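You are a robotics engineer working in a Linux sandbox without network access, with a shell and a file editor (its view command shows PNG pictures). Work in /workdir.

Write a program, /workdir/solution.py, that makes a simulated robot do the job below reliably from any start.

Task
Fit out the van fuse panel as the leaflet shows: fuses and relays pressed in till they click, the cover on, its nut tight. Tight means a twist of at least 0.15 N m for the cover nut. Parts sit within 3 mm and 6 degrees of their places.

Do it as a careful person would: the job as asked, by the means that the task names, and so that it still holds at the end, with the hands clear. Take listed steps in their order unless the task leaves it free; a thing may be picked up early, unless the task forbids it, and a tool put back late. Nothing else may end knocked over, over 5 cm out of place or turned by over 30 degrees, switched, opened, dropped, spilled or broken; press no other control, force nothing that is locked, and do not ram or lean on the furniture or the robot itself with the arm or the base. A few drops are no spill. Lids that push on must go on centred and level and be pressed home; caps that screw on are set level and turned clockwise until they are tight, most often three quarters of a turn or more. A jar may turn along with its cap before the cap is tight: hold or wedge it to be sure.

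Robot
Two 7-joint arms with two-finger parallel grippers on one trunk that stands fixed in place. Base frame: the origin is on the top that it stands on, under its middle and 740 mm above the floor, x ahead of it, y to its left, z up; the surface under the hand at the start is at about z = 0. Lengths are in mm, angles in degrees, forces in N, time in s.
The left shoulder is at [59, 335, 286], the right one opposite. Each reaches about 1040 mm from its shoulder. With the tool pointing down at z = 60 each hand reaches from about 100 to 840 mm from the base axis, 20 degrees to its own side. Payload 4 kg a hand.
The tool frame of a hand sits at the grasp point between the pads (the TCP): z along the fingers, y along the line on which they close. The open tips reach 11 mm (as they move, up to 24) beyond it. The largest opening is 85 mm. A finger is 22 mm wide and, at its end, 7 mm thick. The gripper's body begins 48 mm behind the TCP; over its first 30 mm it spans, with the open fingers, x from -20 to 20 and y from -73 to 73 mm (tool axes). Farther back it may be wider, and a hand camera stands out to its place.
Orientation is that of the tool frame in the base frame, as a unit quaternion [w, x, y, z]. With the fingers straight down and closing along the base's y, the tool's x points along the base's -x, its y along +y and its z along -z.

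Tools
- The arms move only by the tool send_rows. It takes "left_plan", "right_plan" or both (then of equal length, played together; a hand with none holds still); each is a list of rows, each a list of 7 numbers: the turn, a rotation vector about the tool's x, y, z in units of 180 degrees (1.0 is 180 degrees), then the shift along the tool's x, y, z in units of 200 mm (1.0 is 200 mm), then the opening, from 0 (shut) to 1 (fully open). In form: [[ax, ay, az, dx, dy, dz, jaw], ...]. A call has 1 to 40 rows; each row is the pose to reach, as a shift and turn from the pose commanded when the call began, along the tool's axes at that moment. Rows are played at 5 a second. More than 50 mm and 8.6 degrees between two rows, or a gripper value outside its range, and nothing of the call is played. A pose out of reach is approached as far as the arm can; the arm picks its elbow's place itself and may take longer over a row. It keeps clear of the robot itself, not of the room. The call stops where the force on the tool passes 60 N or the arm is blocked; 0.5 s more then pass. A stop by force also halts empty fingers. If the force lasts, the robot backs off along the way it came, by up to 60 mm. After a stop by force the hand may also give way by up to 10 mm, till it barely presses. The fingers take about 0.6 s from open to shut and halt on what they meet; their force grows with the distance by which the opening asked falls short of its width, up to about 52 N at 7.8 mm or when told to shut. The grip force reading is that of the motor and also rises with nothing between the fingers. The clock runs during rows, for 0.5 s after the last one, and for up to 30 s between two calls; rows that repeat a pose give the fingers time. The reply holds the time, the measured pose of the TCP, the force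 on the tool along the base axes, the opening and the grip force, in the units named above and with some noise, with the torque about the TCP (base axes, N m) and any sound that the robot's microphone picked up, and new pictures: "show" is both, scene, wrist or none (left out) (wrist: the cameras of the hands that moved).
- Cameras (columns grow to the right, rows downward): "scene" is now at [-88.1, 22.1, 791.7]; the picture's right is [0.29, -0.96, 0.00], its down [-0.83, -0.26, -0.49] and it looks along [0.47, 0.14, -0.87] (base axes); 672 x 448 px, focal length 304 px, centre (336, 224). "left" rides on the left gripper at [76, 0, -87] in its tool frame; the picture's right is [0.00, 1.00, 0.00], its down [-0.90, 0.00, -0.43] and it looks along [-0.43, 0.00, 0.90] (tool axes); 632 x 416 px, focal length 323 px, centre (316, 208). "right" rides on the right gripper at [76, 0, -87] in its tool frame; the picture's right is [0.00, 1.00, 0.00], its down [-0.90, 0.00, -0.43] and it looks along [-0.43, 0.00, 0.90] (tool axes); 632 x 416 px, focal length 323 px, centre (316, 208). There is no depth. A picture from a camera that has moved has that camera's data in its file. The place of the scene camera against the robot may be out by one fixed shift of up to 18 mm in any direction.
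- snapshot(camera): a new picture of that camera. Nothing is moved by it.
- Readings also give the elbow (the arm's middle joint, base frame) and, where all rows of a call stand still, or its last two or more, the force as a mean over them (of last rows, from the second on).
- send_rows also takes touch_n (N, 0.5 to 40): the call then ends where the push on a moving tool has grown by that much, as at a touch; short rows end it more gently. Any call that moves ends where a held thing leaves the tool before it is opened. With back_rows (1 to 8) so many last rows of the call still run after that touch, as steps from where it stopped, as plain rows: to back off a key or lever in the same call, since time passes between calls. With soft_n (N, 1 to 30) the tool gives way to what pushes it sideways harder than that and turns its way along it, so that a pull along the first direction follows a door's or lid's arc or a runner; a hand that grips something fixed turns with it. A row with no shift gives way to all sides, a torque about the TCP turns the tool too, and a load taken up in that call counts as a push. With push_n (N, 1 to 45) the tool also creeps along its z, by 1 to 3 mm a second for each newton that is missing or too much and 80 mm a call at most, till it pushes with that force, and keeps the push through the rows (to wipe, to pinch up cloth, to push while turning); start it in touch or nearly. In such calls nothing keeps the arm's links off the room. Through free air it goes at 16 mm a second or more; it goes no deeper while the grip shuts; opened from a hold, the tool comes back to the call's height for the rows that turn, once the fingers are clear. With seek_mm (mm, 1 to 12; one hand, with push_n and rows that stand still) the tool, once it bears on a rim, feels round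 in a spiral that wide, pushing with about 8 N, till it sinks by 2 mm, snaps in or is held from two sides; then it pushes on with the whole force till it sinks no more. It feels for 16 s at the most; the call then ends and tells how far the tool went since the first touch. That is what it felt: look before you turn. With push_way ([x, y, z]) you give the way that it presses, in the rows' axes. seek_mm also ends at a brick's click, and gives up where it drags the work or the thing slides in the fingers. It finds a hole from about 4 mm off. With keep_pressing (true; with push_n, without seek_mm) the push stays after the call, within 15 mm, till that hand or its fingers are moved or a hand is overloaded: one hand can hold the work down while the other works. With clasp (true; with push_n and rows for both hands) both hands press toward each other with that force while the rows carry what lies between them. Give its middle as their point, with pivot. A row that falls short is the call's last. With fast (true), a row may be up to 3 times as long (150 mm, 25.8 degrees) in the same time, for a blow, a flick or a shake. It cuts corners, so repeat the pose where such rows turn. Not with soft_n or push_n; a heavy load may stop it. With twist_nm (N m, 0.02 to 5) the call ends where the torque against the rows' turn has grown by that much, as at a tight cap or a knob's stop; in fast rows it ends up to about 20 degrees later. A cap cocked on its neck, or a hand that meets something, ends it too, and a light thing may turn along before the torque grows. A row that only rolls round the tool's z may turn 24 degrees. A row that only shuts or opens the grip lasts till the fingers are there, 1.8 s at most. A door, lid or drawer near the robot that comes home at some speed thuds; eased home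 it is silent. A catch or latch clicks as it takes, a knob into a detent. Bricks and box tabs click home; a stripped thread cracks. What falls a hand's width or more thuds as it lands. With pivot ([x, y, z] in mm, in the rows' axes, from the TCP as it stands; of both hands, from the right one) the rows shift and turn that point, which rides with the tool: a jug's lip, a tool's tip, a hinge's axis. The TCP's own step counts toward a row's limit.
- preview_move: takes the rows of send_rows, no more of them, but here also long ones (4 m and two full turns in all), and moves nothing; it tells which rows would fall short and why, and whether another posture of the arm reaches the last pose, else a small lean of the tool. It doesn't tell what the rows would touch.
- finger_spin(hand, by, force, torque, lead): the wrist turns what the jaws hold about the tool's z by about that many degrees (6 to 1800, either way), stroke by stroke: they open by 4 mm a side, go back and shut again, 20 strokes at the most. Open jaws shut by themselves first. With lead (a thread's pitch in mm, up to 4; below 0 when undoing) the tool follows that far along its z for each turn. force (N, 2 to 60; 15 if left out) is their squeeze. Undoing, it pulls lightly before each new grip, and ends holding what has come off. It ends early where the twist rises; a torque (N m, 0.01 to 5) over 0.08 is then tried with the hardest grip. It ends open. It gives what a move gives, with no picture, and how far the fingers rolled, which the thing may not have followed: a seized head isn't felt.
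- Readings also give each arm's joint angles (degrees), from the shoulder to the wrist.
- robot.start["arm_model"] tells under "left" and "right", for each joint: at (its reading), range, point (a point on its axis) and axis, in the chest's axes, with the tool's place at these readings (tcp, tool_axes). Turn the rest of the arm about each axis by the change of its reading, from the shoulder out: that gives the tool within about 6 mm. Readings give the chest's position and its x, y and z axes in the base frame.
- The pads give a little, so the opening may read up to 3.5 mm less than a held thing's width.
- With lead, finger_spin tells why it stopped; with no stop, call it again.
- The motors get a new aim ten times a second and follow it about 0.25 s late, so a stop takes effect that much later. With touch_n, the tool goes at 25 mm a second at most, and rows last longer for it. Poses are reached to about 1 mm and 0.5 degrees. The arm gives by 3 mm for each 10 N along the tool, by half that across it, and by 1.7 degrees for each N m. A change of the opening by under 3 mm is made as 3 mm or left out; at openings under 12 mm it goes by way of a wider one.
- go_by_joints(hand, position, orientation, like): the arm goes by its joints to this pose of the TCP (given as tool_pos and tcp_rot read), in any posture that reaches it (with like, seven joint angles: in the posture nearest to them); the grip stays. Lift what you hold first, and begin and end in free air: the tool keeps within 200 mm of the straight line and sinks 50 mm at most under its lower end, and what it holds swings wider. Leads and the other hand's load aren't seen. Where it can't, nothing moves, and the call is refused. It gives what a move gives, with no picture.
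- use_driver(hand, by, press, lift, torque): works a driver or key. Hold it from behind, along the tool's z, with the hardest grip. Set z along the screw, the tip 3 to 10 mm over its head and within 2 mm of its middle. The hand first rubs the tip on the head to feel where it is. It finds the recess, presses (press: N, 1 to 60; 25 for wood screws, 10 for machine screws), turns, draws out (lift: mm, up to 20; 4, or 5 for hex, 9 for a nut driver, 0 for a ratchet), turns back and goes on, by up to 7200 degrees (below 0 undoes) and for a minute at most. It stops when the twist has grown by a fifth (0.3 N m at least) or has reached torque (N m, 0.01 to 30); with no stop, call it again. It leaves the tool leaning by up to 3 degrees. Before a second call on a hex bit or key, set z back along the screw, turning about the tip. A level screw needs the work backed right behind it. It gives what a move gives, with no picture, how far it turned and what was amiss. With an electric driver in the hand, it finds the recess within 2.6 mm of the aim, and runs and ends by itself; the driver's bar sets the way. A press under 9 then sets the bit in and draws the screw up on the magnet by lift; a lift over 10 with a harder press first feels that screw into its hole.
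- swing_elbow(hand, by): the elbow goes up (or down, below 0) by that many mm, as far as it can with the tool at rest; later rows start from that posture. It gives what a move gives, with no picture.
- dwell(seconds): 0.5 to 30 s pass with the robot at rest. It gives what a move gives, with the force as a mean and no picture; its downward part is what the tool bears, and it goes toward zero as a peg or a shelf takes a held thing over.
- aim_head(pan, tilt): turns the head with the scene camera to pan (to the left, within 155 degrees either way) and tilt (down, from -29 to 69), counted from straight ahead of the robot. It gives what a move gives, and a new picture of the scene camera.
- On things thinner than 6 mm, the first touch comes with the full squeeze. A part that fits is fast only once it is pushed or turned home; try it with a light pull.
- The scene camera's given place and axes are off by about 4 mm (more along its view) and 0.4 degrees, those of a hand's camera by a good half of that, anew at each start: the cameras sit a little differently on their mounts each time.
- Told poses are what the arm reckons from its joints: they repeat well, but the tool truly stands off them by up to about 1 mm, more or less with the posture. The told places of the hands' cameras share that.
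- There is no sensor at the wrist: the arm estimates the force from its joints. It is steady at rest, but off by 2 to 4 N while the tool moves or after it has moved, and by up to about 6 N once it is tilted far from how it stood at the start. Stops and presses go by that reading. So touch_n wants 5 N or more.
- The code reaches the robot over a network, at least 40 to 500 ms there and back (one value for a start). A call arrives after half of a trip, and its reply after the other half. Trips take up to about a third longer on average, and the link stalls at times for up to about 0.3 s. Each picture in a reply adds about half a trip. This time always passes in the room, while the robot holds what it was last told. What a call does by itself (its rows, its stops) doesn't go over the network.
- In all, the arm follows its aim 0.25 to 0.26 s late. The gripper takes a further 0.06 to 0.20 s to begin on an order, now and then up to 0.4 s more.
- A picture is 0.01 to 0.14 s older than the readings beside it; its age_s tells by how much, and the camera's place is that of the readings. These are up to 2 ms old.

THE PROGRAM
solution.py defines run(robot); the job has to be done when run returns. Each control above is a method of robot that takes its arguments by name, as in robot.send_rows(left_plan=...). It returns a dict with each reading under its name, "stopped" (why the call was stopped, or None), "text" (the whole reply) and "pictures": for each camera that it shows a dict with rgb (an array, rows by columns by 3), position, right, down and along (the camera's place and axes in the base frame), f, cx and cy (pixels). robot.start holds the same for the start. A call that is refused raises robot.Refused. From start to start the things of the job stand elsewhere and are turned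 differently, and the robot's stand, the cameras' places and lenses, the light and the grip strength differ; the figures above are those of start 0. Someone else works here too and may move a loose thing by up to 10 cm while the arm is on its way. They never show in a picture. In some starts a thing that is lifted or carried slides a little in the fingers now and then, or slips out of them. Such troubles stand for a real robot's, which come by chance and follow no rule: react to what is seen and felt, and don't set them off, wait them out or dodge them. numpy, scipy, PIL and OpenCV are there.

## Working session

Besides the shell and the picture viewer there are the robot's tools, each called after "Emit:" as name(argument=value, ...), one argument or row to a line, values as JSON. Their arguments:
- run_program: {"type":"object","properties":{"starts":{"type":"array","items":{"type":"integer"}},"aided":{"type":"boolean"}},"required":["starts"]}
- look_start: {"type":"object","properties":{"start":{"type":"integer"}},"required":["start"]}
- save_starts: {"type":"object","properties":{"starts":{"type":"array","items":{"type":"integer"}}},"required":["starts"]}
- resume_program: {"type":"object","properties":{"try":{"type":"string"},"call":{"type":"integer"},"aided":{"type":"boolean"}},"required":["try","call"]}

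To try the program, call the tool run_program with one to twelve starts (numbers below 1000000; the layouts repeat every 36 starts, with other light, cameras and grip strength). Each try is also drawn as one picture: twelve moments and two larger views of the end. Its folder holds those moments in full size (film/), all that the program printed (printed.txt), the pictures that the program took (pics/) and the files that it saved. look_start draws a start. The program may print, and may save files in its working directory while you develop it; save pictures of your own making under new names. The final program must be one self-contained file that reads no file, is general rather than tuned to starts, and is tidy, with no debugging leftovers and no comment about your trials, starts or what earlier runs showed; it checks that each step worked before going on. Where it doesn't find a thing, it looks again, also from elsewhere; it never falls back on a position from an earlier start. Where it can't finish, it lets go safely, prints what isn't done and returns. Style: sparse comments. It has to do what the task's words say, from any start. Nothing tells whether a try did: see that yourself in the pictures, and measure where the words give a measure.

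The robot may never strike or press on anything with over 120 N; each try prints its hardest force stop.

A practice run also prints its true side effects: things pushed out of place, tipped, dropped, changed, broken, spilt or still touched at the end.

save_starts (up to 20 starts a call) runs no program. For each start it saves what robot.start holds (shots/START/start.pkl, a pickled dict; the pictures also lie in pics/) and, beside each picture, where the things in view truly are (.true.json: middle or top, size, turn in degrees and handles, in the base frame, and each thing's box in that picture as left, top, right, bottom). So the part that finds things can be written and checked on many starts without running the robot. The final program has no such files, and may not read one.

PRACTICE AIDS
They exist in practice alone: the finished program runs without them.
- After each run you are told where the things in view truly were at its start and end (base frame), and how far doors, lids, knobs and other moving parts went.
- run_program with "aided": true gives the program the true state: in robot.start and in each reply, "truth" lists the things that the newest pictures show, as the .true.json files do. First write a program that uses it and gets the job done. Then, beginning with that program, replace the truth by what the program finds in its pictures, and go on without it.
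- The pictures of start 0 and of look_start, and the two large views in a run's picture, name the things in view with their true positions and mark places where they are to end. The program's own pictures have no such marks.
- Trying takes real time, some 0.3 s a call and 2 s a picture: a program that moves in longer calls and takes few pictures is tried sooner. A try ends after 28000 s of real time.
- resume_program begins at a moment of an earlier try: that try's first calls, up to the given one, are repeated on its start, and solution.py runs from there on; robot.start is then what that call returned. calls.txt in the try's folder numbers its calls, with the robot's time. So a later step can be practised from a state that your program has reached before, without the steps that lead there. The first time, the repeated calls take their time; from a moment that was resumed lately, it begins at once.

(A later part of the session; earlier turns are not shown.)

```bash
cd /workdir/dev/src && cat 50_drive* 60_scene*
```

```text
class Driver:
    """The robot's calls, with a record of where the arms are, what stands round them and what was heard."""

    def __init__(self, robot):
        self.robot, self.rng = robot, np.random.default_rng(0)
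        self.arms = [Arm(robot.start, name) for name in HANDS]
        self.head = Lens()
        self.things, self.walls, self.snapped = [], [], False

    def other(self, arm):
        return self.arms[1 - self.arms.index(arm)]

    @property
    def holder(self):
        return next((arm for arm in self.arms if arm.held), None)

    def room(self, without=None, extra=()):
        skipped = [without] + [arm.held for arm in self.arms]
        blocks = [block for thing in self.things if thing not in skipped for block in thing.blocks()]
        return Room(TRUNK + [arm.foot for arm in self.arms] + self.walls + blocks + list(extra))

    def call(self, control, **arguments):
        try:
            reply = getattr(self.robot, control)(**arguments)
        except self.robot.Refused as refusal:
            raise Failed(f"{control} was refused: {refusal}") from None
        if "left_tool_pos" in reply:
            for arm in self.arms:
                arm.read(reply)
        self.snapped |= bool(re.search("heard:.*(snap|click)", reply["text"]))
        return reply

    def view(self, picture, arm=None):
        view, grow = View(picture, arm.lens if arm else self.head), 2 if arm else 12
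        view.arm = arm
        posts = TRUNK[:2] + TRUNK[3:] + [a.foot for a in self.arms]
        view.screens = [(pose, [Box(-half, half)], radius) for pose, half, radius in posts]
        view.screens += [(a.pose, hand_boxes(a.width), 0 if arm and a.held else grow) for a in self.arms if a is not arm]
        view.balls = np.vstack([a.balls(a.q)[0, :ARM_END if a is arm else WRIST_END] for a in self.arms]) + (0, 0, 0, grow)
        if arm:
            view.tool = Pose(arm.pose.p, view.told.R @ MOUNT.R.T)
            view.told = view.tool * MOUNT
            view.fingers = [(view.tool, hand_boxes(arm.width)[:10], 1)]
        view.mask()
        return view

    def look(self, arm=None):
        camera = arm.name if arm else "scene"
        return self.view(self.call("snapshot", camera=camera)["pictures"][camera], arm)

    def look_round(self, pan):
        return self.view(self.call("aim_head", pan=pan, tilt=60)["pictures"]["scene"])

    def move(self, arm, *poses, jaw=None, step=25, hold=1, **options):
        """Go straight through the poses; the jaw takes its new opening from the first row on."""
        if jaw is not None:
            arm.jaw = float(np.clip(jaw, 0, FULL_OPEN))
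        origin, way = arm.aim, []
        poses = [origin, *(poses or [origin])]
        step = max(step, sum(a.apart(b)[0] for a, b in itertools.pairwise(poses)) / 25)
        for a, b in itertools.pairwise(poses):
            far, angle = a.apart(b)
            change = np.r_[b.p - a.p, Pose(R=b.R @ a.R.T).rotvec]
            count = int(max(1, np.ceil(far / step), np.ceil(angle / 6)))
            way += [a.nudged(change * k / count) for k in range(1, count + 1)]
        local = [origin.inv * pose for pose in way + way[-1:] * hold]
        rows = [[*(pose.rotvec / np.pi).tolist(), *(pose.p / 200).tolist(), arm.jaw / FULL_OPEN] for pose in local]
        reply = self.call("send_rows", **{arm.name + "_plan": rows}, **options)
        far, angle = arm.pose.apart(way[-1])
        if reply["stopped"]:
            arm.aim = arm.pose
        elif "push_n" in options:
            arm.aim = arm.pose.back(GIVE * arm.force @ arm.pose.R[:, 2])
        else:
            arm.aim = arm.pose if (far > 1.8 or angle > 2) and norm(arm.force) < 6 else way[-1]
        return reply

    def push(self, arm, newtons, *poses, **options):
        """Press straight down."""
        self.move(arm, *poses, push_n=newtons, push_way=(-Z @ arm.aim.R).tolist(), **options)

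    def swing(self, arm, q, target=None):
        """Go by the joints to a posture, in legs short enough to keep near the straight line."""
        legs = [q]
        while legs:
            leg = legs[-1]
            p = arm.chain.tools(np.linspace(arm.q, leg, 15))[0]
            line = p[-1] - p[0]
            stray = norm(p - p[0] - np.clip((p - p[0]) @ line / max(line @ line, 1), 0, 1)[:, None] * line).max()
            pose = target if target is not None and len(legs) == 1 else arm.chain.tool(leg)
            x, y, z, w = Rotation.from_matrix(pose.R).as_quat().tolist()
            try:
                if stray > 120 or p[:, 2].min() < min(p[0, 2], p[-1, 2]) - 25:
                    raise Failed("the way is crooked")
                reply = self.call("go_by_joints", hand=arm.name, position=pose.p.tolist(), orientation=[w, x, y, z],
                                  like=leg.tolist())
            except Failed:
                if np.abs(leg - arm.q).max() < 10:
                    raise
                legs.append((arm.q + leg) / 2)
                continue
            arm.aim = pose
            arm.trail.append(arm.q)
            if reply["stopped"] or arm.pose.apart(pose)[0] > 5 or np.abs(arm.q - legs.pop()).max() > 25:
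                arm.aim = arm.pose
                raise Failed(f"the {arm.name} arm didn't get through: {reply['stopped']}")

    def route(self, arm, q, margin=20):
        room, load = self.room(), arm.load()
        other = self.other(arm)
        other = other.balls(other.q, load=other.load())[0]
        return find_path(arm, q, lambda Q: posture_gap(arm, Q, room, other, load=load), margin, self.rng)

    def follow(self, arm, path, target=None):
        for waypoint in path[1:-1]:
            self.swing(arm, waypoint)
        self.swing(arm, path[-1], target)


SMALL = {"relay": (RELAY, "grey"), "red fuse": (FUSE, "red"), "orange fuse": (FUSE, "orange"), "blue fuse": (FUSE, "blue"),
         "green fuse": (FUSE, "green"), "yellow fuse": (FUSE, "yellow"), "nut": (NUT, "yellow")}
# Model, and the paint and height at which its middle shows.
LARGE = {"panel": (PANEL, "dark", BLOCK_TOP), "leaflet": (LEAFLET, "paper", 190), "fuse holder": (FUSE_HOLDER, "light", 16),
         "relay holder": (RELAY_HOLDER, "light", 16), "cover": (COVER, "clear", 36)}
CELL = 20
CELLS = grid(np.arange(-500, 1101, CELL), np.arange(-1100, 1101, CELL), [0.0])
CELL_ROWS = len(np.unique(CELLS[:, 0]))
QUARTER_TURNS = Rotation.create_group("O").as_matrix()


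def on_flat(mm, degrees):
    return freedoms((X, Y), (Z,), mm, degrees)


def any_way(mm, degrees):
    return freedoms((X, Y, Z), (X, Y, Z), mm, degrees)


def find_table(views):
    """Points on the table top."""
    votes = sum(sample(view.paint("table", 1), view.project(CELLS)) * view.sees(CELLS) for view in views)
    patches, count = ndimage.label(ndimage.binary_opening(votes.reshape(CELL_ROWS, -1) > 0.5, np.ones((3, 3))))
    large = np.flatnonzero(np.bincount(patches.ravel())[1:] > 40) + 1
    return CELLS[np.isin(patches.ravel(), large), :2]


def find_large(views, name, cells):
    model, paint, height = LARGE[name]
    spots = cells + height * Z
    shown = sum(sample(view.paint(paint, 1), view.project(spots)) * view.sees(spots) for view in views) > 0.1
    if not shown.any():
        return None
    seeds = cells[shown][::1 + shown.sum() // 160]
    if model is LEAFLET:
        coarse = cells[~(cells % (2 * CELL)).any(1)]
        seeds = coarse[norm(coarse[:, None] - seeds).min(1) < 150]
    turns = np.array(model.rests[0])
    p, R = np.repeat(seeds, len(turns), 0), np.tile(turns, (len(seeds), 1, 1))
    views = [view for view in views if view.sees(spots[shown]).any()]
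    votes = sum(view.agreement(model.coat, None, p, R)[0] for view in views)
    fits = []
    for _ in range(4):
        best = votes.argmax()
        fits.append(climb(views, model.coat, None, Pose(p[best], R[best]), on_flat(25, 6)))
        votes[(norm(p - p[best]) < 60) & (R[:, :, 0] @ R[best, :, 0] > 0.7)] = -np.inf
    pose, votes, area = climb(views, model.coat, None, max(fits, key=lambda fit: fit[1])[0], on_flat(8, 2))
    shown = np.any([view.sees(pose(model.coat.points[model.coat.own])) for view in views], 0).mean()
    thing = Thing(name, model, pose, max(view.clarity(model, pose) for view in views), (shown > 0.5) * votes / max(area, 1))
    if model not in (PANEL, LEAFLET):
        trim(views, thing)
    return thing


def trim(views, thing):
    """Put a slab onto its edges in the close pictures, first its sides and then its ends, if they show well."""
    outline, views = thing.model.outline, [view for view in views if view.clarity(thing.model, thing.pose) > 0.3]
    if views:
        pose = snap(views, outline, thing.pose, on_flat(2, 0.7))[0]
        shifts = np.outer(np.arange(-60, 60, 0.7), pose.R[:, 0])
        scores = np.mean([view.trace(outline, pose, shifts) for view in views], 0) - 0.002 * norm(shifts)
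        pose, share = snap(views, outline, pose.shifted(shifts[scores.argmax()]), on_flat(1, 0.5))
        if share > 0.6:
            thing.pose, thing.sure = pose, True


def find_resting(view, name, uv):
    """The best pose for a small part that shows at uv and rests on the table, and its merit."""
    model, colour = SMALL[name]
    starts = []
    for turns, odds in zip(model.rests, (1, 0.8, 0.8, 0.8) if view.scale(view.on_plane(uv, 0)) > 0.6 else (1,)):
        heights = model.corners @ turns[0][2]
        z = -heights.min()
        spots = [view.on_plane(uv, z + rise) * (1, 1, 0) + z * Z for rise in (0, heights.max())]
        p, R = np.repeat(spots, len(turns), 0), np.tile(turns, (2, 1, 1))
        votes = view.agreement(model.coat, colour, p, R)[0]
        for _ in range(2 if odds == 1 else 1):
            best = votes.argmax()
            starts.append((votes[best], odds, Pose(p[best], R[best])))
            votes[np.einsum("nij,ij->n", R, R[best]) > 2.3] = -np.inf
    least, fits = 0.7 * max(start[0] for start in starts), []
    for votes, odds, pose in starts:
        if votes >= least or odds == 1:
            pose, votes, area = climb([view], model.coat, colour, pose, on_flat(3, 9), 6)
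            share = 0.6
            if view.scale(pose.p) > 0.7:
                pose, share = snap([view], model.outline, pose, on_flat(1.5, 4))
            thing = Thing(name, model, pose, view.clarity(model, pose), share * (votes > 0.3 * area))
            thing.sure = thing.sharp > 0.6 and share > 0.66
            fits.append((thing, votes * odds * (0.3 + share)))
    return max(fits, key=lambda fit: fit[1])


def find_lying(views, name, point):
    """The pose, however it is turned, in which a small part near the point explains the pictures best."""
    model, colour = SMALL[name]
    spots = grid(*[np.arange(-40, 41, 4)] * 2, np.arange(4, 70, 4)) + point * (1, 1, 0)
    shown = np.mean([sample(view.paint(colour, 4 * view.scale(point)), view.project(spots)) for view in views], 0)
    seeds = spots[np.argsort(0.006 * norm(spots - point) - shown)[:60]]
    p, R = np.tile(seeds, (50, 1)), Rotation.random(3000, random_state=0).as_matrix()
    fits = []
    for _ in range(2):
        votes = sum(view.agreement(model.coat, colour, p, R)[0] for view in views)
        for _ in range(7):
            best = votes.argmax()
            pose, score, area = climb(views, model.coat, colour, Pose(p[best], R[best]), any_way(3, 9))
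            pose, share = snap(views, model.outline, pose, any_way(1.5, 4))
            fits.append((score * (0.2 + share), pose, share * (score > 0.3 * area)))
            votes[np.einsum("nij,ij->n", R, R[best]) > 2.5] = -np.inf
        _, pose, share = max(fits, key=lambda fit: fit[0])
        p, R = np.tile(pose.p, (24, 1)), pose.R @ QUARTER_TURNS
    return Thing(name, model, pose, max(view.clarity(model, pose) for view in views), share)


def find_held(views, model, tool, grip):
    """The grip, slid and swung between the pads, that lays the outline best on the pictures' edges; and its score."""
    across, closing, along = tool.R.T
    shifts = grid(*[np.arange(-10, 10.1, 0.5)] * 2) @ (across, along)
    fits = []
    for angle in range(-40, 41, 2):
        pose = (tool * grip).nudged(np.r_[0, 0, 0, np.radians(angle) * closing])
        scores = np.mean([view.trace(model.outline, pose, shifts) for view in views], 0)
        best = (scores - 0.008 * norm(shifts)).argmax()
        fits.append((scores[best] - 0.008 * norm(shifts[best]) - 0.004 * abs(angle), scores[best], pose.shifted(shifts[best])))
    _, score, pose = max(fits, key=lambda fit: fit[0])
    pose = snap(views, model.outline, pose, freedoms((across, along), (closing,), 0.5, 2), (2, 2))[0]
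    return tool.inv * pose, score


def blobs(view, paint, height):
    """Where patches of a paint, of about a small part's size, show: in the picture and at that height."""
    _, _, stats, middles = cv2.connectedComponentsWithStats(np.uint8(view.paint(paint) > 0))
    points = view.on_plane(middles, height)
    areas = stats[:, 4] / view.scale(points) ** 2
    good = (areas > (200 if paint == "light" else 110)) & (areas < 2600) & (stats[:, 4] > 9)
    return list(zip(middles[good], points[good]))


class Scene(Driver):
    """Finds the things and keeps track of them.

    `seen` is how sharply each cell of the table has been seen. `guesses` are names and places where a part may lie
    oddly, `refuted` those where a close look showed none.
    """

    def __init__(self, robot):
        super().__init__(robot)
        self.table = np.vstack([arm.foot[0].p[:2] + 70 * BALL[:, :2] for arm in self.arms])
        self.cells, self.seen, self.guesses, self.refuted = None, None, [], []

    def named(self, name):
        """The things of that name that are not yet fitted, the surest first."""
        return sorted((t for t in self.things if t.name == name and not t.fitted), key=lambda t: -t.sharp * t.fit)

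    @property
    def panel(self):
        return self.named("panel")[0]

    def loose(self, thing):
        return not thing.fitted and all(arm.held is not thing for arm in self.arms)

    def screens(self, names, grow):
        """What hides the table: the things of these names, and all that are held or fitted."""
        return [thing.screen(grow) for thing in self.things if thing.name in names or not self.loose(thing)]

    def plausible(self, name, point):
        return self.inset(point) > 0 and all(n != name or norm((p - point)[:2]) > 25 for n, p in self.refuted)

    def inset(self, points):
        """How far inside the table's edge the points are."""
        inward = unit((np.roll(self.table, -1, 0) - self.table)[:, ::-1] * (-1, 1))
        return ((np.asarray(points)[..., None, :2] - self.table) * inward).sum(-1).min(-1)

    def lay_out(self, views):
        """Find the table, and wall it round so that the arms keep out of what stands beyond it."""
        for view in views:
            view.mask()
        self.table = cv2.convexHull(np.vstack([self.table, find_table(views)]).astype(np.float32))[:, 0]
        self.cells = CELLS[self.inset(CELLS) > 0]
        self.seen = np.zeros(len(self.cells))
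        middle, size, yaw = cv2.minAreaRect(self.table)
        self.walls = [(flat(*middle, yaw + 90 * k) * Pose((size[k % 2] / 2 + 270, 0, 0)), np.array([100, 1200, 420]), 0)
                      for k in range(4)]

    def chart(self, views, names, least=0.38):
        """Find these large things afresh."""
        for name in names:
            for view in views:
                view.mask(self.screens(list(LARGE)[:list(LARGE).index(name)], 6))
            found = find_large(views, name, self.cells)
            if found and found.fit > least:
                self.things = [thing for thing in self.things if thing.name != name] + [found]

    def calibrate(self, views):
        """Fit the panel and the cameras' mounts together to the panel's edges; tells whether that worked."""
        near, far = [view for view in views if view.arm], [view for view in views if not view.arm]
        if not near:
            return False
        for view in views:
            view.mask()
        panel = climb(near, PANEL.coat, None, self.panel.pose, on_flat(10, 2))[0]
        panel = snap(near, PANEL.outline, panel, on_flat(4, 1), (8, 6, 4, 3))[0]
        self.head.shift += panel.p - climb(far, PANEL.coat, None, panel, freedoms((X, Y), (), 10, 0))[0].p
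        lenses = [self.head] + [arm.lens for arm in self.arms]

        def place(x):
            steps = dict(zip(lenses, x[6:].reshape(3, 6)))
            return [(view.pose * Pose().nudged(steps[view.lens])).inv * panel.nudged(x[:6]) for view in views]

        spread = [3, 3, 0.3, 0.001, 0.001, 0.02, 6, 6, 10, 0.007, 0.007, 0.007] + [3, 3, 5, 0.006, 0.006, 0.006] * 2
        x, share = align([(PANEL.outline, view) for view in views], place, spread, (10, 8, 6, 4, 3, 2, 2))
        if share < 0.3:
            return False
        self.panel.pose = panel.nudged(x[:6])
        for lens, step in zip(lenses, x[6:].reshape(3, 6)):
            lens.fix = lens.fix * Pose().nudged(step)
        return True

    def notice(self, view):
        """Bring what is known up to date with a picture."""
        for thing in self.things:
            thing.sure = False
        self.notice_large(view)
        loose = [thing for thing in self.things if thing.name in SMALL and self.loose(thing)]
        self.things = [thing for thing in self.things if thing not in loose]
        view.mask(self.screens(LARGE, 3))
        shown = view.sees(self.cells + 5 * Z)
        known = [thing for thing in loose if not self.gone(view, thing)]
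        found = self.spot(view, self.screens(LARGE, 3) + [thing.screen(3) for thing in known if thing.studied])
        kept = []
        for thing in sorted(found + known, key=lambda thing: -min(thing.sharp, 0.7) - thing.studied):
            if all(norm(thing.pose.p - k.pose.p) > 14 + 16 * (thing.name == k.name and (k in found) != (thing in found))
                   for k in kept):
                kept.append(thing)
        self.guess(view, kept)
        shown |= view.sees(self.cells + 20 * Z) & (self.room().gap(self.cells + 6 * Z) < 0)
        self.seen = np.maximum(self.seen, view.scale(self.cells) * shown)
        self.things += kept

    def notice_large(self, view):
        self.chart([view], [name for name in list(LARGE)[1:4] if not self.named(name)], 0.55)
        view.mask(self.screens(("panel", "leaflet"), 3))
        for holder in self.named("fuse holder") + self.named("relay holder"):
            trim([view], holder)
        if all(self.loose(thing) for thing in self.things if thing.name == "cover"):
            view.mask(self.screens(list(LARGE)[:4], 3))
            for cover in self.named("cover"):
                top = cover.pose(COVER.coat.points[COVER.coat.own & (COVER.coat.normals[:, 2] > 0)])
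                if view.scale(cover.pose.p) > 0.6 and (sample(view.paint("bare"), view.project(top)) > 0).mean() > 0.6:
                    self.things.remove(cover)
            self.chart([view], ["cover"], 0.65)

    @staticmethod
    def gone(view, thing):
        votes, area = view.agreement(thing.model.coat, SMALL[thing.name][1], thing.pose.p[None], thing.pose.R[None])
        return view.clarity(thing.model, thing.pose) >= min(0.9 * thing.sharp, 0.7) and votes < 0.1 * area

    def spot(self, view, screens):
        """The small parts that a picture shows on the table."""
        found = []
        view.mask(screens)
        for paint in ("light", "red", "orange", "blue", "green", "yellow"):
            names = [name for name, (_, colour) in SMALL.items() if colour == paint.replace("light", "grey")]
            for _ in range(2):
                things = [max((find_resting(view, name, uv) for name in names), key=lambda fit: fit[1])[0]
                          for uv, point in blobs(view, paint, 10) if self.inset(point) > 0]
                things = [t for t in things if t.fit and t.sharp > 0.08 and (t.sure or self.plausible(t.name, t.pose.p))]
                if not things:
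                    break
                found += things
                view.mask(screens + [thing.screen(1.5) for thing in found])
        return found

    def guess(self, view, known):
        """Note the patches of colour that nothing known accounts for."""
        screens = self.screens(("leaflet",), 4) + [thing.screen(4) for thing in known]
        screens += [(holder.pose, [SPARE_FUSE], 8) for holder in self.named("fuse holder")]
        view.mask(screens + [(self.panel.pose, [LABEL], 4)] + self.screens(list(LARGE)[2:], 4))
        self.guesses += [("relay", point) for _, point in blobs(view, "light", 25)]
        view.mask(screens)
        self.guesses += [(name, point) for name, (model, colour) in SMALL.items()
                         for _, point in blobs(view, "yellow" if model is RELAY else colour, 20)]

    def panel_in(self, view):
        """The panel's pose as this picture shows it."""
        view.mask([thing.screen(2) for thing in self.things if thing.name != "panel"])
        pose, share = snap([view], PANEL.outline, self.panel.pose, on_flat(1, 0.2))
        return pose if share > 0.3 else self.panel.pose
```

```bash
cd /workdir/dev/src && cat 70_reach*
```

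```text
Stroke = collections.namedtuple("Stroke", "cost arm start end q_start q_end index")


def hand_gap(room, pose, opening, back):
    """Clearance of the fingers and the palm while they go from the pose by the vector `back`."""
    points = pose(hand_skin(round(opening)))
    return min(room.gap(points + np.linspace(0, 1, 5)[:, None, None] * back, 10).min(), points[:, 2].min() + 1.5)


class Mover(Scene):
    """Chooses postures, keeps the arms out of each other's way and takes the cameras where they are needed."""

    def __init__(self, robot):
        super().__init__(robot)
        self.attempt, self.misses = (None, np.zeros(7)), []

    def strokes(self, arm, pairs, opening, load=None, without=None):
        """The ways in which the arm can make these straight moves, the cheapest first."""
        Q, index = arm.chain.postures([start for start, _ in pairs]) if pairs else ((), ())
        if not len(Q):
            return []
        room = self.room(without)
        gap = posture_gap(arm, Q, room, None, opening, load)
        Q, index, gap = Q[gap > 4], index[gap > 4], gap[gap > 4]
        if not len(Q):
            return []
        p, R = np.array([end.p for _, end in pairs])[index], np.array([end.R for _, end in pairs])[index]
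        ends, good = arm.chain.settle(Q, p, R, 4)
        gap = np.minimum(gap + 10, posture_gap(arm, ends, room, None, opening, fingers=False))
        slack = np.minimum(arm.chain.slack(Q), arm.chain.slack(ends))
        good &= (gap > 5) & (np.abs(ends - Q).max(1) < 40)
        swing = np.abs(Q - arm.q) * (1, 1, 1, 1, 0.7, 0.7, 0.5)
        cost = 0.15 * swing.max(1) + 0.05 * swing.sum(1) + 3 * np.maximum(0, 15 - slack) + 1.5 * np.maximum(0, 30 - gap)
        cost += 30 * (Q[:, 1] < 0)  # with the shoulder turned over, the way to other postures is long
        for missed, q in self.misses:
            cost += 50 * (missed is arm) * np.exp(-(norm(Q - q) / 40) ** 2)
        return [Stroke(cost[k], arm, *pairs[index[k]], Q[k], ends[k], index[k]) for k in np.argsort(cost) if good[k]]

    def goto(self, stroke, sight=()):
        """Take the arm to the stroke's start, the other arm first out of the way if need be."""
        arm, other = stroke.arm, self.other(stroke.arm)
        needed = np.vstack([*arm.balls([stroke.q_start, stroke.q_end], load=arm.load()), *sight])
        crowded = ball_gap(needed, other.balls(other.q, load=other.load())[0]) < 25
        path = not crowded and self.route(arm, stroke.q_start)
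        if not path:
            self.park(other, np.vstack([needed, *arm.balls(np.linspace(arm.q, stroke.q_start, 6))]))
        self.travel(stroke, path)

    def travel(self, stroke, path=None):
        self.attempt = stroke.arm, stroke.q_start
        path = path or self.route(stroke.arm, stroke.q_start) or self.route(stroke.arm, stroke.q_start, 9)
        if not path:
            raise Failed(f"no way for the {stroke.arm.name} arm")
        self.follow(stroke.arm, path, stroke.start)

    def park(self, arm, avoid):
        """Take an arm to a high place on its own side, well away from these balls."""
        side = np.sign(arm.chain.points[0, 1])
        poses = [Pose((x, side * y, z), turn(Z, yaw) @ DOWN)
                 for x, y, z, yaw in grid((100, 300, 450), (300, 450, 650), (260, 400), range(0, 360, 90))]
        Q, _ = arm.chain.postures(poses, (-50, -25, 0, 25, 50))
        gap = posture_gap(arm, Q, self.room(), None, load=arm.load())
        apart = ball_gap(arm.balls(Q)[:, 3:], avoid)
        cost = 0.1 * np.abs(Q - arm.q).sum(1) + 5 * np.maximum(0, 50 - gap) + 3 * np.maximum(0, 90 - apart)
        for k in np.argsort(cost)[:12:3]:
            path = gap[k] > 20 and self.route(arm, Q[k])
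            if path:
                return self.follow(arm, path)
        raise Failed(f"the {arm.name} arm can't get out of the way")

    def look_at(self, point, distance, wanted, unlike=(), arms=None):
        """A hand's picture of the point, with as many as may be of the wanted points in it, unlike some earlier ones."""
        holder, poses, costs, sights = self.holder, [], [], []
        room = self.room(extra=holder.blocks() if holder else ())
        leans = [np.eye(3)] + [turn(Y, a) for a in (-40, -18, 18, 36)] + [turn(X, a) for a in (-30, 30)]
        for yaw, lean in itertools.product(range(0, 360, 30), leans):
            R = turn(Z, yaw) @ DOWN @ lean @ MOUNT.R
            way = R @ unit((0, -0.18, 1))
            camera = Pose(point - distance * way, R)
            sight = point - np.arange(40, distance - 30, 15)[:, None] * way
            alike = max([way @ unit(point - view.pose.p) for view in unlike], default=0)
            if alike < 0.92 and all(R[:, 0] @ view.pose.R[:, 0] < 0.3 for view in unlike) and room.gap(sight).min() > 8:
                local = camera.inv(wanted)
                slopes = local[:, :2] / np.maximum(local[:, 2:], 1)
                shown = (np.abs(slopes[:, 0]) < 0.9) & (np.abs(slopes[:, 1] + 0.2) < 0.4) & (norm(local) < 1.5 * distance)
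                poses.append(camera * MOUNT.inv)
                costs.append(90 * abs(alike) if holder else 60 * (1 + way[2]) - 60 * shown.mean())
                sights.append(np.column_stack([sight, np.full(len(sight), 10)]))
        options = [stroke for arm in arms or self.arms if arm is not holder
                   for stroke in self.strokes(arm, [(pose, pose) for pose in poses], arm.width)]
        for stroke in sorted(options, key=lambda s: s.cost + costs[s.index]):
            balls = stroke.arm.balls(stroke.q_start)[0]
            if ball_gap(balls[:ARM_END], sights[stroke.index]) < 0:
                continue
            if not holder:
                self.goto(stroke, [sights[stroke.index]])
            elif ball_gap(balls, holder.balls(holder.q, load=holder.load())[0]) > 22:
                self.travel(stroke)
            else:
                continue
            return self.look(stroke.arm)
        raise Failed("no hand can look there")

    def look_over(self, point, distances, wanted, arms=None):
        """Pictures of the point from several sides, as far as they can be had."""
        views = []
        for distance in distances:
            try:
                views.append(self.look_at(point, distance, wanted, views, arms))
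            except Failed:
                self.misses.append(self.attempt)
        return views

    def survey(self):
        """Find the table and the large things, calibrate the cameras on the panel, and note the parts in view."""
        pictures = self.robot.start["pictures"]
        views = [self.view(pictures["scene"])] + [self.view(pictures[arm.name], arm) for arm in self.arms]
        for arm in self.arms:
            self.move(arm, arm.aim.shifted(120 * Z))
        views += [self.look(arm) for arm in (None, *self.arms)]
        for pans in ((), (0,), (-45, 45)):
            views += [self.look_round(pan) for pan in pans]
            self.lay_out(views)
            self.chart(views, LARGE)
            if not self.named("panel") or not (self.named("leaflet") or len(pans) > 1):
                continue
            for arm in self.arms:
                views += self.look_over(self.panel.pose(BLOCK_TOP * Z), (270, 220, 220), self.panel.pose(PANEL.corners), [arm])
            if self.calibrate(views):
                self.chart(views, list(LARGE)[1:])
                for view in views[3:]:
                    self.notice(view)
                return
        raise Stuck("the panel isn't found")

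    def scan(self):
        """Take the arms aside and look over the whole table with the head."""
        for arm in self.arms:
            with contextlib.suppress(Failed):
                self.park(arm, np.array([(250, 0, 200, 250)]))
        views = [self.look_round(pan) for pan in (-60, 60, 0)]
        self.lay_out(views)
        self.refuted = []
        for view in views:
            self.notice(view)

    def study(self, name, point):
        """Measure what lies at the point from several sides, or learn that it isn't a thing of that name."""
        cover = name == "cover"
        views = self.look_over(point, (300, 300) if cover else (190, 190, 190), [point])
        self.things = [thing for thing in self.things
                       if thing not in self.named(name) or norm((thing.pose.p - point)[:2]) > 25]
        if views and cover:
            self.chart(views, [name], 0.5)
        elif views:
            for view in views:
                view.mask(self.screens((), 1))
            thing = find_lying(views, name, point)
            if thing.fit > 0.55:
                thing.studied = True
                self.things = [thing] + [t for t in self.things if t.name not in SMALL or not self.loose(t)
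                                         or norm(t.pose.p - thing.pose.p) > (25 if t.name == name else 10)]
        self.refuted.append((name, point))

    def find(self, name, near):
        """Make sure that a thing of that name is known; the hands look for it, beginning near the given point."""
        for count in range(1, 70):
            guesses = [point for guessed, point in self.guesses if guessed == name and self.plausible(name, point)]
            if self.named(name):
                return
            if guesses:
                self.study(name, min(guesses, key=lambda point: norm(point - near)))
                continue
            if count % 25 == 0 or self.seen.min() > 0.65:
                self.scan()
                continue
            want = np.maximum(0.65 - self.seen, 0) + 6 * np.maximum(0.25 - self.seen, 0)
            want *= (self.room().gap(self.cells + 70 * Z) > 0) / (1 + (norm(self.cells - near) / 350) ** 2)
            best = (want ** 0.5 * (np.exp(-(cdist(self.cells, self.cells) / 90) ** 2) @ want)).argmax()
            around = norm(self.cells - self.cells[best])
            for view in self.look_over(self.cells[best], [320], self.cells[(around < 300) & (want >= 0.2 * want[best])]):
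                self.notice(view)
            self.seen[around < 45] = 1
        raise Stuck(f"the {name} isn't found")

    def gauge(self, view, doubt):
        """Check that the thing lies in the hand as reckoned. If not, measure how it lies, with both hands' cameras."""
        arm, thing, views = view.arm, view.arm.held, [view]
        view.mask(fingers=False)
        nearby = grid(*[np.linspace(-0.8, 0.8, 5)] * 2) @ view.tool.R.T[::2]
        if not doubt and view.trace(thing.model.outline, view.tool * arm.grip, nearby).max() > 0.6:
            return
        with contextlib.suppress(Failed):
            views.append(self.look_at(thing.pose.p, 220, [thing.pose.p], views))
            self.park(self.other(arm), np.vstack([arm.balls(arm.q)[0], (*thing.pose.p, 80)]))
        self.keep(arm)
        grip, score = find_held(views, thing.model, view.tool, arm.grip)
        if score < 0.4:
            raise Failed(f"the {thing.name} isn't seen in the hand")
        arm.grip, thing.pose = grip, arm.pose * grip

    def keep(self, arm):
        if not arm.holds():
            raise Failed(f"the {arm.held.name} has slipped")
```

```bash
cd /workdir/dev/src && cat 80_job*
```

```text
# The leaflet's steps: what goes where along the panel.
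STEPS = [("yellow fuse", -72), ("green fuse", -48), ("yellow fuse", -24), ("orange fuse", 24), ("red fuse", 48),
         ("blue fuse", 72), ("relay", -112), ("relay", 112), ("cover", 0), ("nut", 0)]
# Height when seated, how far above that it stops if it misses its hole, and the play that frees it from the fingers.
Fit = collections.namedtuple("Fit", "height rim play")
FITS = {FUSE: Fit(POCKET_FLOOR + 10.65, 12.7, 4.3), RELAY: Fit(POCKET_FLOOR + 12.5, 11, 6),
        COVER: Fit(LEDGE, 18, 14), NUT: Fit(STUD_TOP - 3, 10, 9)}
NUT_WIDTH, NUT_TWIST, NUT_LEAD = 24.4, 0.3, 1.0


def seats(model, x):
    """The places of a part in the panel's frame that count as the same."""
    return [flat(x, 0, yaw, FITS[model].height) * Pose(R=turn(X, flip))
            for yaw in range(0, 360, 30 if model is NUT else 180) for flip in ((0, 180) if model is NUT else (0,))]


def grasps(thing):
    """Tool poses that take a resting thing, each with a cost and the width between the pads."""
    model, pose = thing.model, thing.pose
    heights = pose(model.corners)[:, 2]
    axes = {COVER: [Y], NUT: [turn(Z, yaw) @ X for yaw in range(0, 180, 30)] + [Z]}.get(model, [X, Y, Z])
    shifts = {COVER: (20, 40), NUT: (6,)}.get(model, (5, 10, 14))
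    for axis in axes:
        closing, extent = pose.R @ axis, model.corners @ axis
        if abs(closing[2]) > 0.6:
            continue
        middle = pose(model.body.middle + axis * (extent.max() + extent.min()) / 2)
        level = unit(np.cross(closing, Z))
        down = np.cross(closing, level)
        lows = sorted({max(heights.min() + 1, heights.max() - depth) for depth in (18, 10)})
        length = np.ptp(pose(model.body.corners()) @ level)
        for tilt, shift, low in itertools.product(range(-45, 46, 15), (0, *shifts, *np.negative(shifts)), lows):
            a = np.radians(tilt)
            way = np.cos(a) * down + np.sin(a) * level
            tip = middle + (shift + 11 * np.sign(a) * (np.cos(a) - np.cos(2 * a))) * level
            tip += down * (low + 11 * abs(np.sin(a)) + 7 * abs(closing[2]) - middle[2]) / down[2]
            cost = 0.7 * abs(tilt) + 45 * abs(shift) / shifts[-1] + 4 * (low - lows[0]) + 60 * abs(closing[2])
            if abs(shift) < length / 2 + 4:
                for side in (closing, -closing):
                    yield cost, frame(tip, way, side).back(tip_reach(np.ptp(extent))), np.ptp(extent)


def head_grips(model, tilt):
    """Grips from the head's side, by which a fuse or relay can be set in."""
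    overlap = 9 if model is FUSE else 11
    for side, a in itertools.product((X, -X, Y, -Y), np.radians(sorted({tilt, -tilt}))):
        level = np.cross(side, Z)
        tip = (model.body.half[2] - overlap + 5 * abs(np.sin(a))) * Z + 8 * np.sin(a) * level
        yield frame(tip, np.sin(a) * level - np.cos(a) * Z, side).back(tip_reach(2 * abs(model.body.half @ side))).inv


def hands_apart(model, given, taken):
    """Whether a second hand can take this grip while the first holds the thing by that."""
    first, second = Room(hand_blocks(Pose(), span(model, given))), given * taken.inv
    skin = second(hand_skin(round(span(model, taken) + 12)))
    balls = placed(WRIST_BALLS, second)
    return first.gap(np.vstack([skin, skin - 25 * second.R[:, 2]]), 10).min() > 1.5 \
        and (first.gap(balls[:, :3]) - balls[:, 3]).min() > 8


class Fitter(Mover):
    """Does the job. `slot` is the place along the panel that is being fitted, `hint` where its part was last known."""

    def __init__(self, robot):
        super().__init__(robot)
        self.slot, self.hint = None, None

    def seatings(self, arm, thing, grip):
        """The strokes that put the thing, held by this grip, into its seat; each has the seat for its index."""
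        model, room = thing.model, self.room(thing)
        opening, lift = span(model, grip) + FITS[model].play, (100 if model is COVER else 80) * Z
        ends = [(seat, self.panel.pose * seat * grip.inv) for seat in seats(model, self.slot)]
        ends = [(seat, end, hand_gap(room, end, opening, lift)) for seat, end in ends if end.R[2, 2] < -0.8]
        ends = [(seat, end, 10 * max(0, 2 - gap)) for seat, end, gap in ends if gap > -1]
        found = self.strokes(arm, [(end.shifted(lift), end) for _, end, _ in ends], opening, placed(model.balls, grip), thing)
        return sorted((s._replace(cost=s.cost + ends[s.index][2], index=ends[s.index][0]) for s in found), key=lambda s: s.cost)

    def taker_grips(self, taker, thing):
        """The most upright grips by which this hand could set the thing in, each with its cost."""
        for tilt in (0, 15, 30) if thing.model in (FUSE, RELAY) else ():
            grips = [(strokes[0].cost + tilt, grip) for grip in head_grips(thing.model, tilt)
                     if (strokes := self.seatings(taker, thing, grip))]
            if grips:
                return grips
        return []

    def plan_pick(self, thing):
        """The best stroke for picking the thing up, with the opening for its index."""
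        room, best = self.room(thing), None
        ready = {arm: self.taker_grips(self.other(arm), thing) for arm in self.arms}
        candidates = list(grasps(thing))
        for least, most in ((0, 25), (25, 50), (50, 999)):
            if best and best.cost < least + 130:
                break
            clear = []
            for cost, end, width in candidates:
                for play in (14, 6) if least <= cost < most else ():
                    gap = hand_gap(room, end, min(width + play, FULL_OPEN), -80 * end.R[:, 2])
                    if gap > 1.5:
                        clear.append((cost + 4 * (14 - play) + 4 * max(0, 2.4 - gap), end, width + play))
                        break
            for arm in self.arms:
                found = self.strokes(arm, [(end.back(80), end) for _, end, _ in clear], max(arm.width, 44), None, thing)
                cheapest = {stroke.index: stroke for stroke in reversed(found)}.values()
                for stroke in sorted(cheapest, key=lambda s: s.cost + clear[s.index][0]):
                    cost, grip = stroke.cost + clear[stroke.index][0], stroke.end.inv * thing.pose
                    if best and cost >= best.cost:
                        break
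                    if not self.seatings(arm, thing, grip):
                        cost += min([20 + 0.4 * extra for extra, taken in ready[arm] if hands_apart(thing.model, grip, taken)],
                                    default=280)
                    if not best or cost < best.cost:
                        best = stroke._replace(cost=cost, index=clear[stroke.index][2])
        return best

    def pick(self, name):
        hover = None
        for _ in range(10):
            self.find(name, self.hint)
            plans = [(self.plan_pick(thing), thing) for thing in self.named(name)[:2]]
            plan, thing = min(plans, key=lambda p: p[0].cost + 300 * max(0, 0.4 - p[1].sharp * p[1].fit) if p[0] else 1e9)
            self.hint = thing.pose.p
            there = plan and hover and hover.arm is plan.arm and np.abs(plan.q_start - plan.arm.q).max() < 45 \
                and np.less(hover.start.apart(plan.start), (35, 32)).all()
            if there and (thing.sure or thing.studied):
                return self.grasp(plan, thing)
            if plan and not there:
                self.goto(plan)
                self.notice(self.look(plan.arm))
                hover = plan
            elif thing.studied:
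                break
            else:
                self.study(name, thing.pose.p)
                hover = None
        raise Failed(f"there is no way to take the {name}")

    def grasp(self, plan, thing):
        arm, grip = plan.arm, plan.end.inv * thing.pose
        width, thing.studied = span(thing.model, grip), False
        self.move(arm, plan.start, plan.end.back(45), jaw=plan.index, step=12, hold=0)
        self.move(arm, plan.end, step=5, touch_n=10)
        if arm.pose.apart(plan.end)[0] < 3:
            self.move(arm, jaw=width - 3 if thing.model is COVER else 0, hold=3)
            arm.held, arm.grip = thing, arm.pose.inv * thing.pose
            arm.grip.p[1] = grip.p[1]
            if arm.holds():
                self.move(arm, arm.aim.shifted(10 * Z), plan.start, step=10)
                return
            arm.held = None
            self.move(arm, jaw=plan.index, hold=3)
        self.move(arm, plan.start, step=12)
        raise Failed(f"the {thing.name} wasn't where the fingers went")

    def plan_meeting(self, giver, grips):
        """The giver's stroke to where the other hand can take the thing by one of these grips."""
        taker, thing = self.other(giver), giver.held
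        side = np.sign(giver.chain.points[0, 1])
        upright = frame((0, 0, 0), Z, np.cross(Z, giver.grip.R[2] + 0.01 * X)).R.T
        for z in (150, 260, 380):
            turns = [turn(Z, yaw - 90 * side) @ turn(Y, lean) @ upright for yaw, lean in grid((-60, -30, 0, 30, 60), (30, 55, 85))]
            places = [Pose((x, y, z), R) for x, y in grid((240, 340, 440), (-110, 0, 110)) for R in turns]
            gives = self.strokes(giver, [(end.back(60), end) for end in (place * giver.grip.inv for place in places)],
                                 giver.width + 14, giver.load())
            gives = list({stroke.index: stroke for stroke in reversed(gives)}.values())[::-1][:45]
            best = None
            for extra, grip in grips:
                ends = [places[give.index] * grip.inv for give in gives]
                for take in self.strokes(taker, [(end.back(60), end) for end in ends], span(thing.model, grip) + 12):
                    cost = extra + take.cost + gives[take.index].cost
                    if (not best or cost < best[0]) and self.arms_apart(gives[take.index], take):
                        best = cost, gives[take.index]
            if best:
                return best[1]
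        raise Failed("the hands can't meet")

    @staticmethod
    def arms_apart(one, other):
        a, b = (s.arm.balls([s.q_start, s.q_end]).transpose(1, 0, 2) for s in (one, other))
        return min(ball_gap(p[:ARM_END].reshape(-1, 4), q.reshape(-1, 4)) for p, q in ((a, b), (b, a))) > 25

    def hand_over(self, giver, grips, doubt):
        taker, thing = self.other(giver), giver.held
        give = self.plan_meeting(giver, grips)
        self.goto(give._replace(start=give.end, q_start=give.q_end))
        self.keep(giver)
        self.gauge(self.look(giver), doubt)
        grips = [(extra, grip) for extra, grip in grips if hands_apart(thing.model, giver.grip, grip)]
        opening = max([span(thing.model, grip) + 12 for _, grip in grips], default=0)
        takes = self.strokes(taker, [(end.back(60), end) for end in (thing.pose * grip.inv for _, grip in grips)], opening)
        takes.sort(key=lambda take: take.cost + grips[take.index][0])
        take = next((take for take in takes if self.arms_apart(give, take)), None)
        if not take:
            raise Failed(f"the {thing.name} lies awry in the hand")
        grip = grips[take.index][1]
        width = span(thing.model, grip)
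        self.travel(take)
        self.move(taker, take.end.back(25), jaw=width + 12, step=10, hold=3)
        self.move(taker, take.end, step=5, touch_n=10)
        if taker.pose.apart(take.end)[0] < 3 and giver.holds():
            self.move(taker, jaw=0, hold=3)
            if abs(taker.width - width) < 3:
                giver.held, taker.held, taker.grip = None, thing, grip
                self.move(giver, jaw=giver.width + 14, hold=3)
                self.move(giver, give.start, step=12)
                return
            self.move(taker, jaw=width + 12, hold=3)
        self.move(taker, take.start, step=12)
        raise Failed(f"the {taker.name} hand didn't get the {thing.name}")

    def insert(self, stroke, troubles):
        arm, thing = stroke.arm, stroke.arm.held
        fit, plug = FITS[thing.model], thing.model in (FUSE, RELAY)
        self.goto(stroke)
        self.keep(arm)
        view = self.look(arm)
        seat = self.panel_in(view) * stroke.index
        if thing.model is not COVER:
            self.gauge(view, troubles > 0)
        home, opening = seat * arm.grip.inv, arm.width + fit.play
        if hand_gap(self.room(), home, opening, 60 * Z) < -1.5 or home.apart(stroke.end)[1] > 20:
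            raise Failed(f"the {thing.name} lies awry in the hand")

        def height():
            return arm.pose.p[2] - home.p[2]

        self.move(arm, home.shifted(stroke.start.p - stroke.end.p), home.shifted((fit.rim + 9) * Z), step=12)
        self.keep(arm)
        self.snapped = False
        self.move(arm, home, step=2, touch_n=7)
        if height() > fit.rim - 3.5:
            self.push(arm, 15 if plug else 7, hold=7)
        if height() > fit.rim - 3.5:
            self.push(arm, 15 if plug else 7, hold=4, seek_mm=4 + 1.5 * troubles)
        if height() < fit.rim - 3.5 and plug and not self.snapped:
            self.push(arm, 33, hold=8)
        elif 2.5 < height() < fit.rim - 3.5 and not plug:
            rocked = [arm.aim.nudged(np.r_[0, 0, 0, 0, 0, np.radians(a)]) for a in (0, 0.7, 1.4, 0.7, 0, -0.7, -1.4, -0.7, 0)]
            self.push(arm, 8, *rocked, hold=3)
        if not self.snapped and height() > (fit.rim - 3.5 if plug else 2.5):
            self.move(arm, arm.pose.shifted(25 * Z), stroke.start, step=8)
            raise Failed(f"the {thing.name} didn't go home")
        self.move(arm, arm.pose.shifted(-1.2 * Z * plug), step=5)
        self.move(arm, jaw=opening, hold=3)
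        arm.held, thing.pose = None, seat
        self.move(arm, arm.aim.shifted(25 * Z), step=10)
        thing.fitted = not plug or self.snapped or self.press(arm, thing)
        self.move(arm, stroke.start, step=12)
        if not thing.fitted:
            raise Failed(f"the {thing.name} doesn't click")

    def feel(self, arm, point):
        """Come down on the point with the shut fingers until they touch; gives the tool's height for the point itself."""
        R = arm.aim.R
        end = Pose(point - R @ (-11 * np.clip(5 * R[2, 0], -1, 1), 0, tip_reach(0)), R)
        self.move(arm, end.shifted(16 * Z), jaw=0, step=10, hold=4)
        self.move(arm, end.shifted(-3 * Z), step=2, touch_n=8)
        return end.p[2]

    def press(self, arm, thing):
        """Press a fuse or relay home by its head; tells whether it is."""
        for more in (0, 0, 9):
            home = self.feel(arm, thing.pose(thing.model.body.half * Z))
            if arm.pose.p[2] < home - 2:
                return False
            self.push(arm, 45, hold=9)
            if more and not self.snapped:
                self.move(arm, arm.aim.shifted(-GIVE * more * Z), step=1, hold=3)
            height = arm.pose.p[2] - home
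            self.move(arm, arm.pose.shifted(15 * Z), step=8)
            if self.snapped:
                return True
        return abs(height) < 1

    def put_down(self, arm):
        """Lay the held thing on a free spot, if possible one that both hands reach."""
        thing, grip, room = arm.held, arm.grip, self.room()
        model, opening = thing.model, min(arm.width + 14, FULL_OPEN)
        flips = [np.eye(3), turn(Z, 180)] + [turn(X, 180)] * (model is NUT)
        R = min((model.rests[0][0] @ flip @ grip.R.T for flip in flips), key=lambda R: R[2, 2])
        R = turn(np.cross(R[:, 2], -Z) + 1e-9, max(0, np.degrees(np.arccos(np.clip(-R[2, 2], -1, 1))) - 45)) @ R
        lowest = (np.vstack([grip(model.corners), hand_skin(round(arm.width))]) @ R[2]).min()
        reach = cdist(self.cells, [a.foot[0].p * (1, 1, 0) for a in self.arms])
        costs = (np.maximum(340 - reach, 0) + np.maximum(reach - 600, 0)).sum(1) + 0.1 * norm(self.cells - thing.pose.p)
        costs += 4 * np.maximum(85 - room.gap(self.cells + 8 * Z), 0) + 4 * np.maximum(90 - self.inset(self.cells), 0)
        costs += 100 * np.maximum(0.6 - self.seen, 0) + 300 * (norm(self.cells - self.hint) < 60)
        for _ in range(25):
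            spot = self.cells[costs.argmin()]
            costs[norm(self.cells - spot) < 50] = np.inf
            ends = []
            for yaw in range(0, 360, 30 if model is not COVER else 15):
                turned = turn(Z, yaw) @ R
                end = Pose(spot - (turned @ grip.p) * (1, 1, 0) + (1.5 - lowest) * Z, turned)
                balls = placed(model.balls, end * grip)
                if (room.gap(balls[:, :3]) - balls[:, 3]).min() > 4 and self.inset(balls).min() > 45 \
                        and hand_gap(room, end, opening + 10, -80 * turned[:, 2]) > 2.5:
                    ends.append(end)
            found = self.strokes(arm, [(end.back(80), end) for end in ends], opening, arm.load())
            if found:
                break
        else:
            raise Failed(f"there is no room to put the {thing.name} down")
        stroke = found[0]
        self.goto(stroke)
        self.notice(self.look(arm))
        balls = placed(model.balls, stroke.end * grip)
        if (self.room().gap(balls[:, :3]) - balls[:, 3]).min() < 0 or hand_gap(self.room(), stroke.end, opening, 0 * Z) < 1:
            raise Failed("the spot isn't free")
        self.move(arm, stroke.end.back(25), step=12, hold=0)
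        self.move(arm, stroke.end, step=3, touch_n=8)
        self.move(arm, jaw=opening, hold=3)
        arm.held, thing.sharp, self.hint = None, 0.3, thing.pose.p
        self.move(arm, stroke.start, step=12)

    def lose(self, arm):
        """Forget a thing that has left the hand; it has to be looked for."""
        self.hint = arm.held.pose.p * (1, 1, 0)
        self.things.remove(arm.held)
        arm.held, self.seen[:], self.refuted = None, 0, []
        self.move(arm, jaw=60, hold=3)
        self.notice(self.look(arm))
        self.notice(self.look())

    def fit(self, name, slot):
        self.slot, self.hint, self.misses, troubles = slot, self.panel.pose.p, [], 0
        for _ in range(40):
            arm = self.holder
            try:
                if arm and not arm.holds():
                    self.call("dwell", seconds=1.5)
                if arm is None:
                    self.pick(name)
                elif arm.width < arm.jaw + 1.5:
                    self.lose(arm)
                elif troubles > (0 if name == "cover" else 2) or not arm.holds():
                    self.put_down(arm)
                elif strokes := self.seatings(arm, arm.held, arm.grip):
                    return self.insert(strokes[0], troubles)
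                elif grips := [(extra, grip) for extra, grip in self.taker_grips(self.other(arm), arm.held)
                               if hands_apart(arm.held.model, arm.grip, grip)]:
                    self.hand_over(arm, grips, troubles > 0)
                else:
                    self.put_down(arm)
                troubles = 0
            except Failed as trouble:
                print(f"{trouble}; trying again")
                troubles += 1
                self.misses.append(self.attempt)
        raise Stuck(f"the {name} couldn't be fitted")

    def plan_turning(self, nut):
        """The best stroke down to the nut, with the angle by which the hand can roll from there for its index."""
        ends = [Pose(nut.pose.p + (tip_reach(NUT_WIDTH) - 3) * Z, turn(Z, yaw) @ DOWN) for yaw in range(0, 360, 30)]
        room, options = self.room(nut), []
        for arm in self.arms:
            found = self.strokes(arm, [(end.back(70), end) for end in ends], 40, None, nut)
            Q, R, good, sweeps = np.array([s.q_end for s in found]), np.array([s.end.R for s in found]), True, 0
            for angle in range(15, 166, 15) if found else ():
                Q, reached = arm.chain.settle(Q, ends[0].p, R @ turn(Z, angle), 3)
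                good &= reached & (arm.chain.slack(Q) > 8) & (posture_gap(arm, Q, room, None, 40, fingers=False) > 8)
                sweeps += 15 * good
            options += [s._replace(cost=s.cost - sweeps[k], index=int(sweeps[k]) - 15) for k, s in enumerate(found)]
        options = [stroke for stroke in options if stroke.index >= 30]
        if not options:
            raise Failed("no hand can turn the nut")
        return min(options, key=lambda s: s.cost)

    def tighten(self, nut):
        stroke = self.plan_turning(nut)
        arm, sweep = stroke.arm, stroke.index
        self.goto(stroke, [(*stroke.end((0, 0, -120)), 125)])
        stud = self.panel_in(self.look(arm))(STUD_TOP * Z)
        end = Pose((*stud[:2], stroke.end.p[2]), stroke.end.R)
        self.move(arm, end.back(25), jaw=38, step=12, hold=2)
        self.move(arm, end, step=4, touch_n=10)
        try:
            for turned in range(0, 3600, sweep):
                self.move(arm, end.back(-min(NUT_LEAD * turned / 360, 5)), jaw=38)
                stop = self.call("finger_spin", hand=arm.name, by=sweep, force=20, torque=NUT_TWIST, lead=NUT_LEAD)["stopped"]
                arm.aim = arm.pose
                if stop or arm.width < NUT_WIDTH:
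                    break
            if arm.width < NUT_WIDTH - 3:
                self.things.remove(nut)
                self.seen[:], self.refuted = 0, []
                raise Failed("the nut has come off")
            self.move(arm, jaw=40, hold=3)
            self.move(arm, arm.aim.shifted(25 * Z), step=12)
            if "twist" not in (stop or "") or self.feel(arm, stud) + 2 < arm.pose.p[2]:
                raise Failed("the nut isn't tight on the cover")
        finally:
            self.move(arm, arm.pose.shifted(60 * Z), step=12)

    def secure(self):
        for _ in range(4):
            if not any(thing.name == "nut" and thing.fitted for thing in self.things):
                self.fit("nut", 0)
            try:
                return self.tighten(next(thing for thing in self.things if thing.name == "nut" and thing.fitted))
            except Failed as trouble:
                print(f"{trouble}; trying again")
                self.misses.append(self.attempt)
        raise Stuck("the nut couldn't be tightened")

    def retire(self):
        """Let go of whatever is held and take the hands clear."""
        for arm in self.arms:
            for _ in range(4):
                try:
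                    if arm.held:
                        self.put_down(arm)
                    self.park(arm, np.array([(*self.panel.pose.p, 200)]))
                    break
                except Failed as trouble:
                    print(trouble)
                    self.misses.append(self.attempt)


def run(robot):
    fitter = Fitter(robot)
    left = [f"{name} at {slot} mm" if slot else name for name, slot in STEPS] + ["tightening the nut"]
    try:
        fitter.survey()
        for step in STEPS:
            fitter.fit(*step)
            left.pop(0)
        fitter.secure()
        left.pop(0)
    except (Failed, Stuck) as trouble:
        print(trouble)
    if fitter.named("panel"):
        fitter.retire()
    print("Not done: " + ", ".join(left) if left else "The panel is fitted out.")
```

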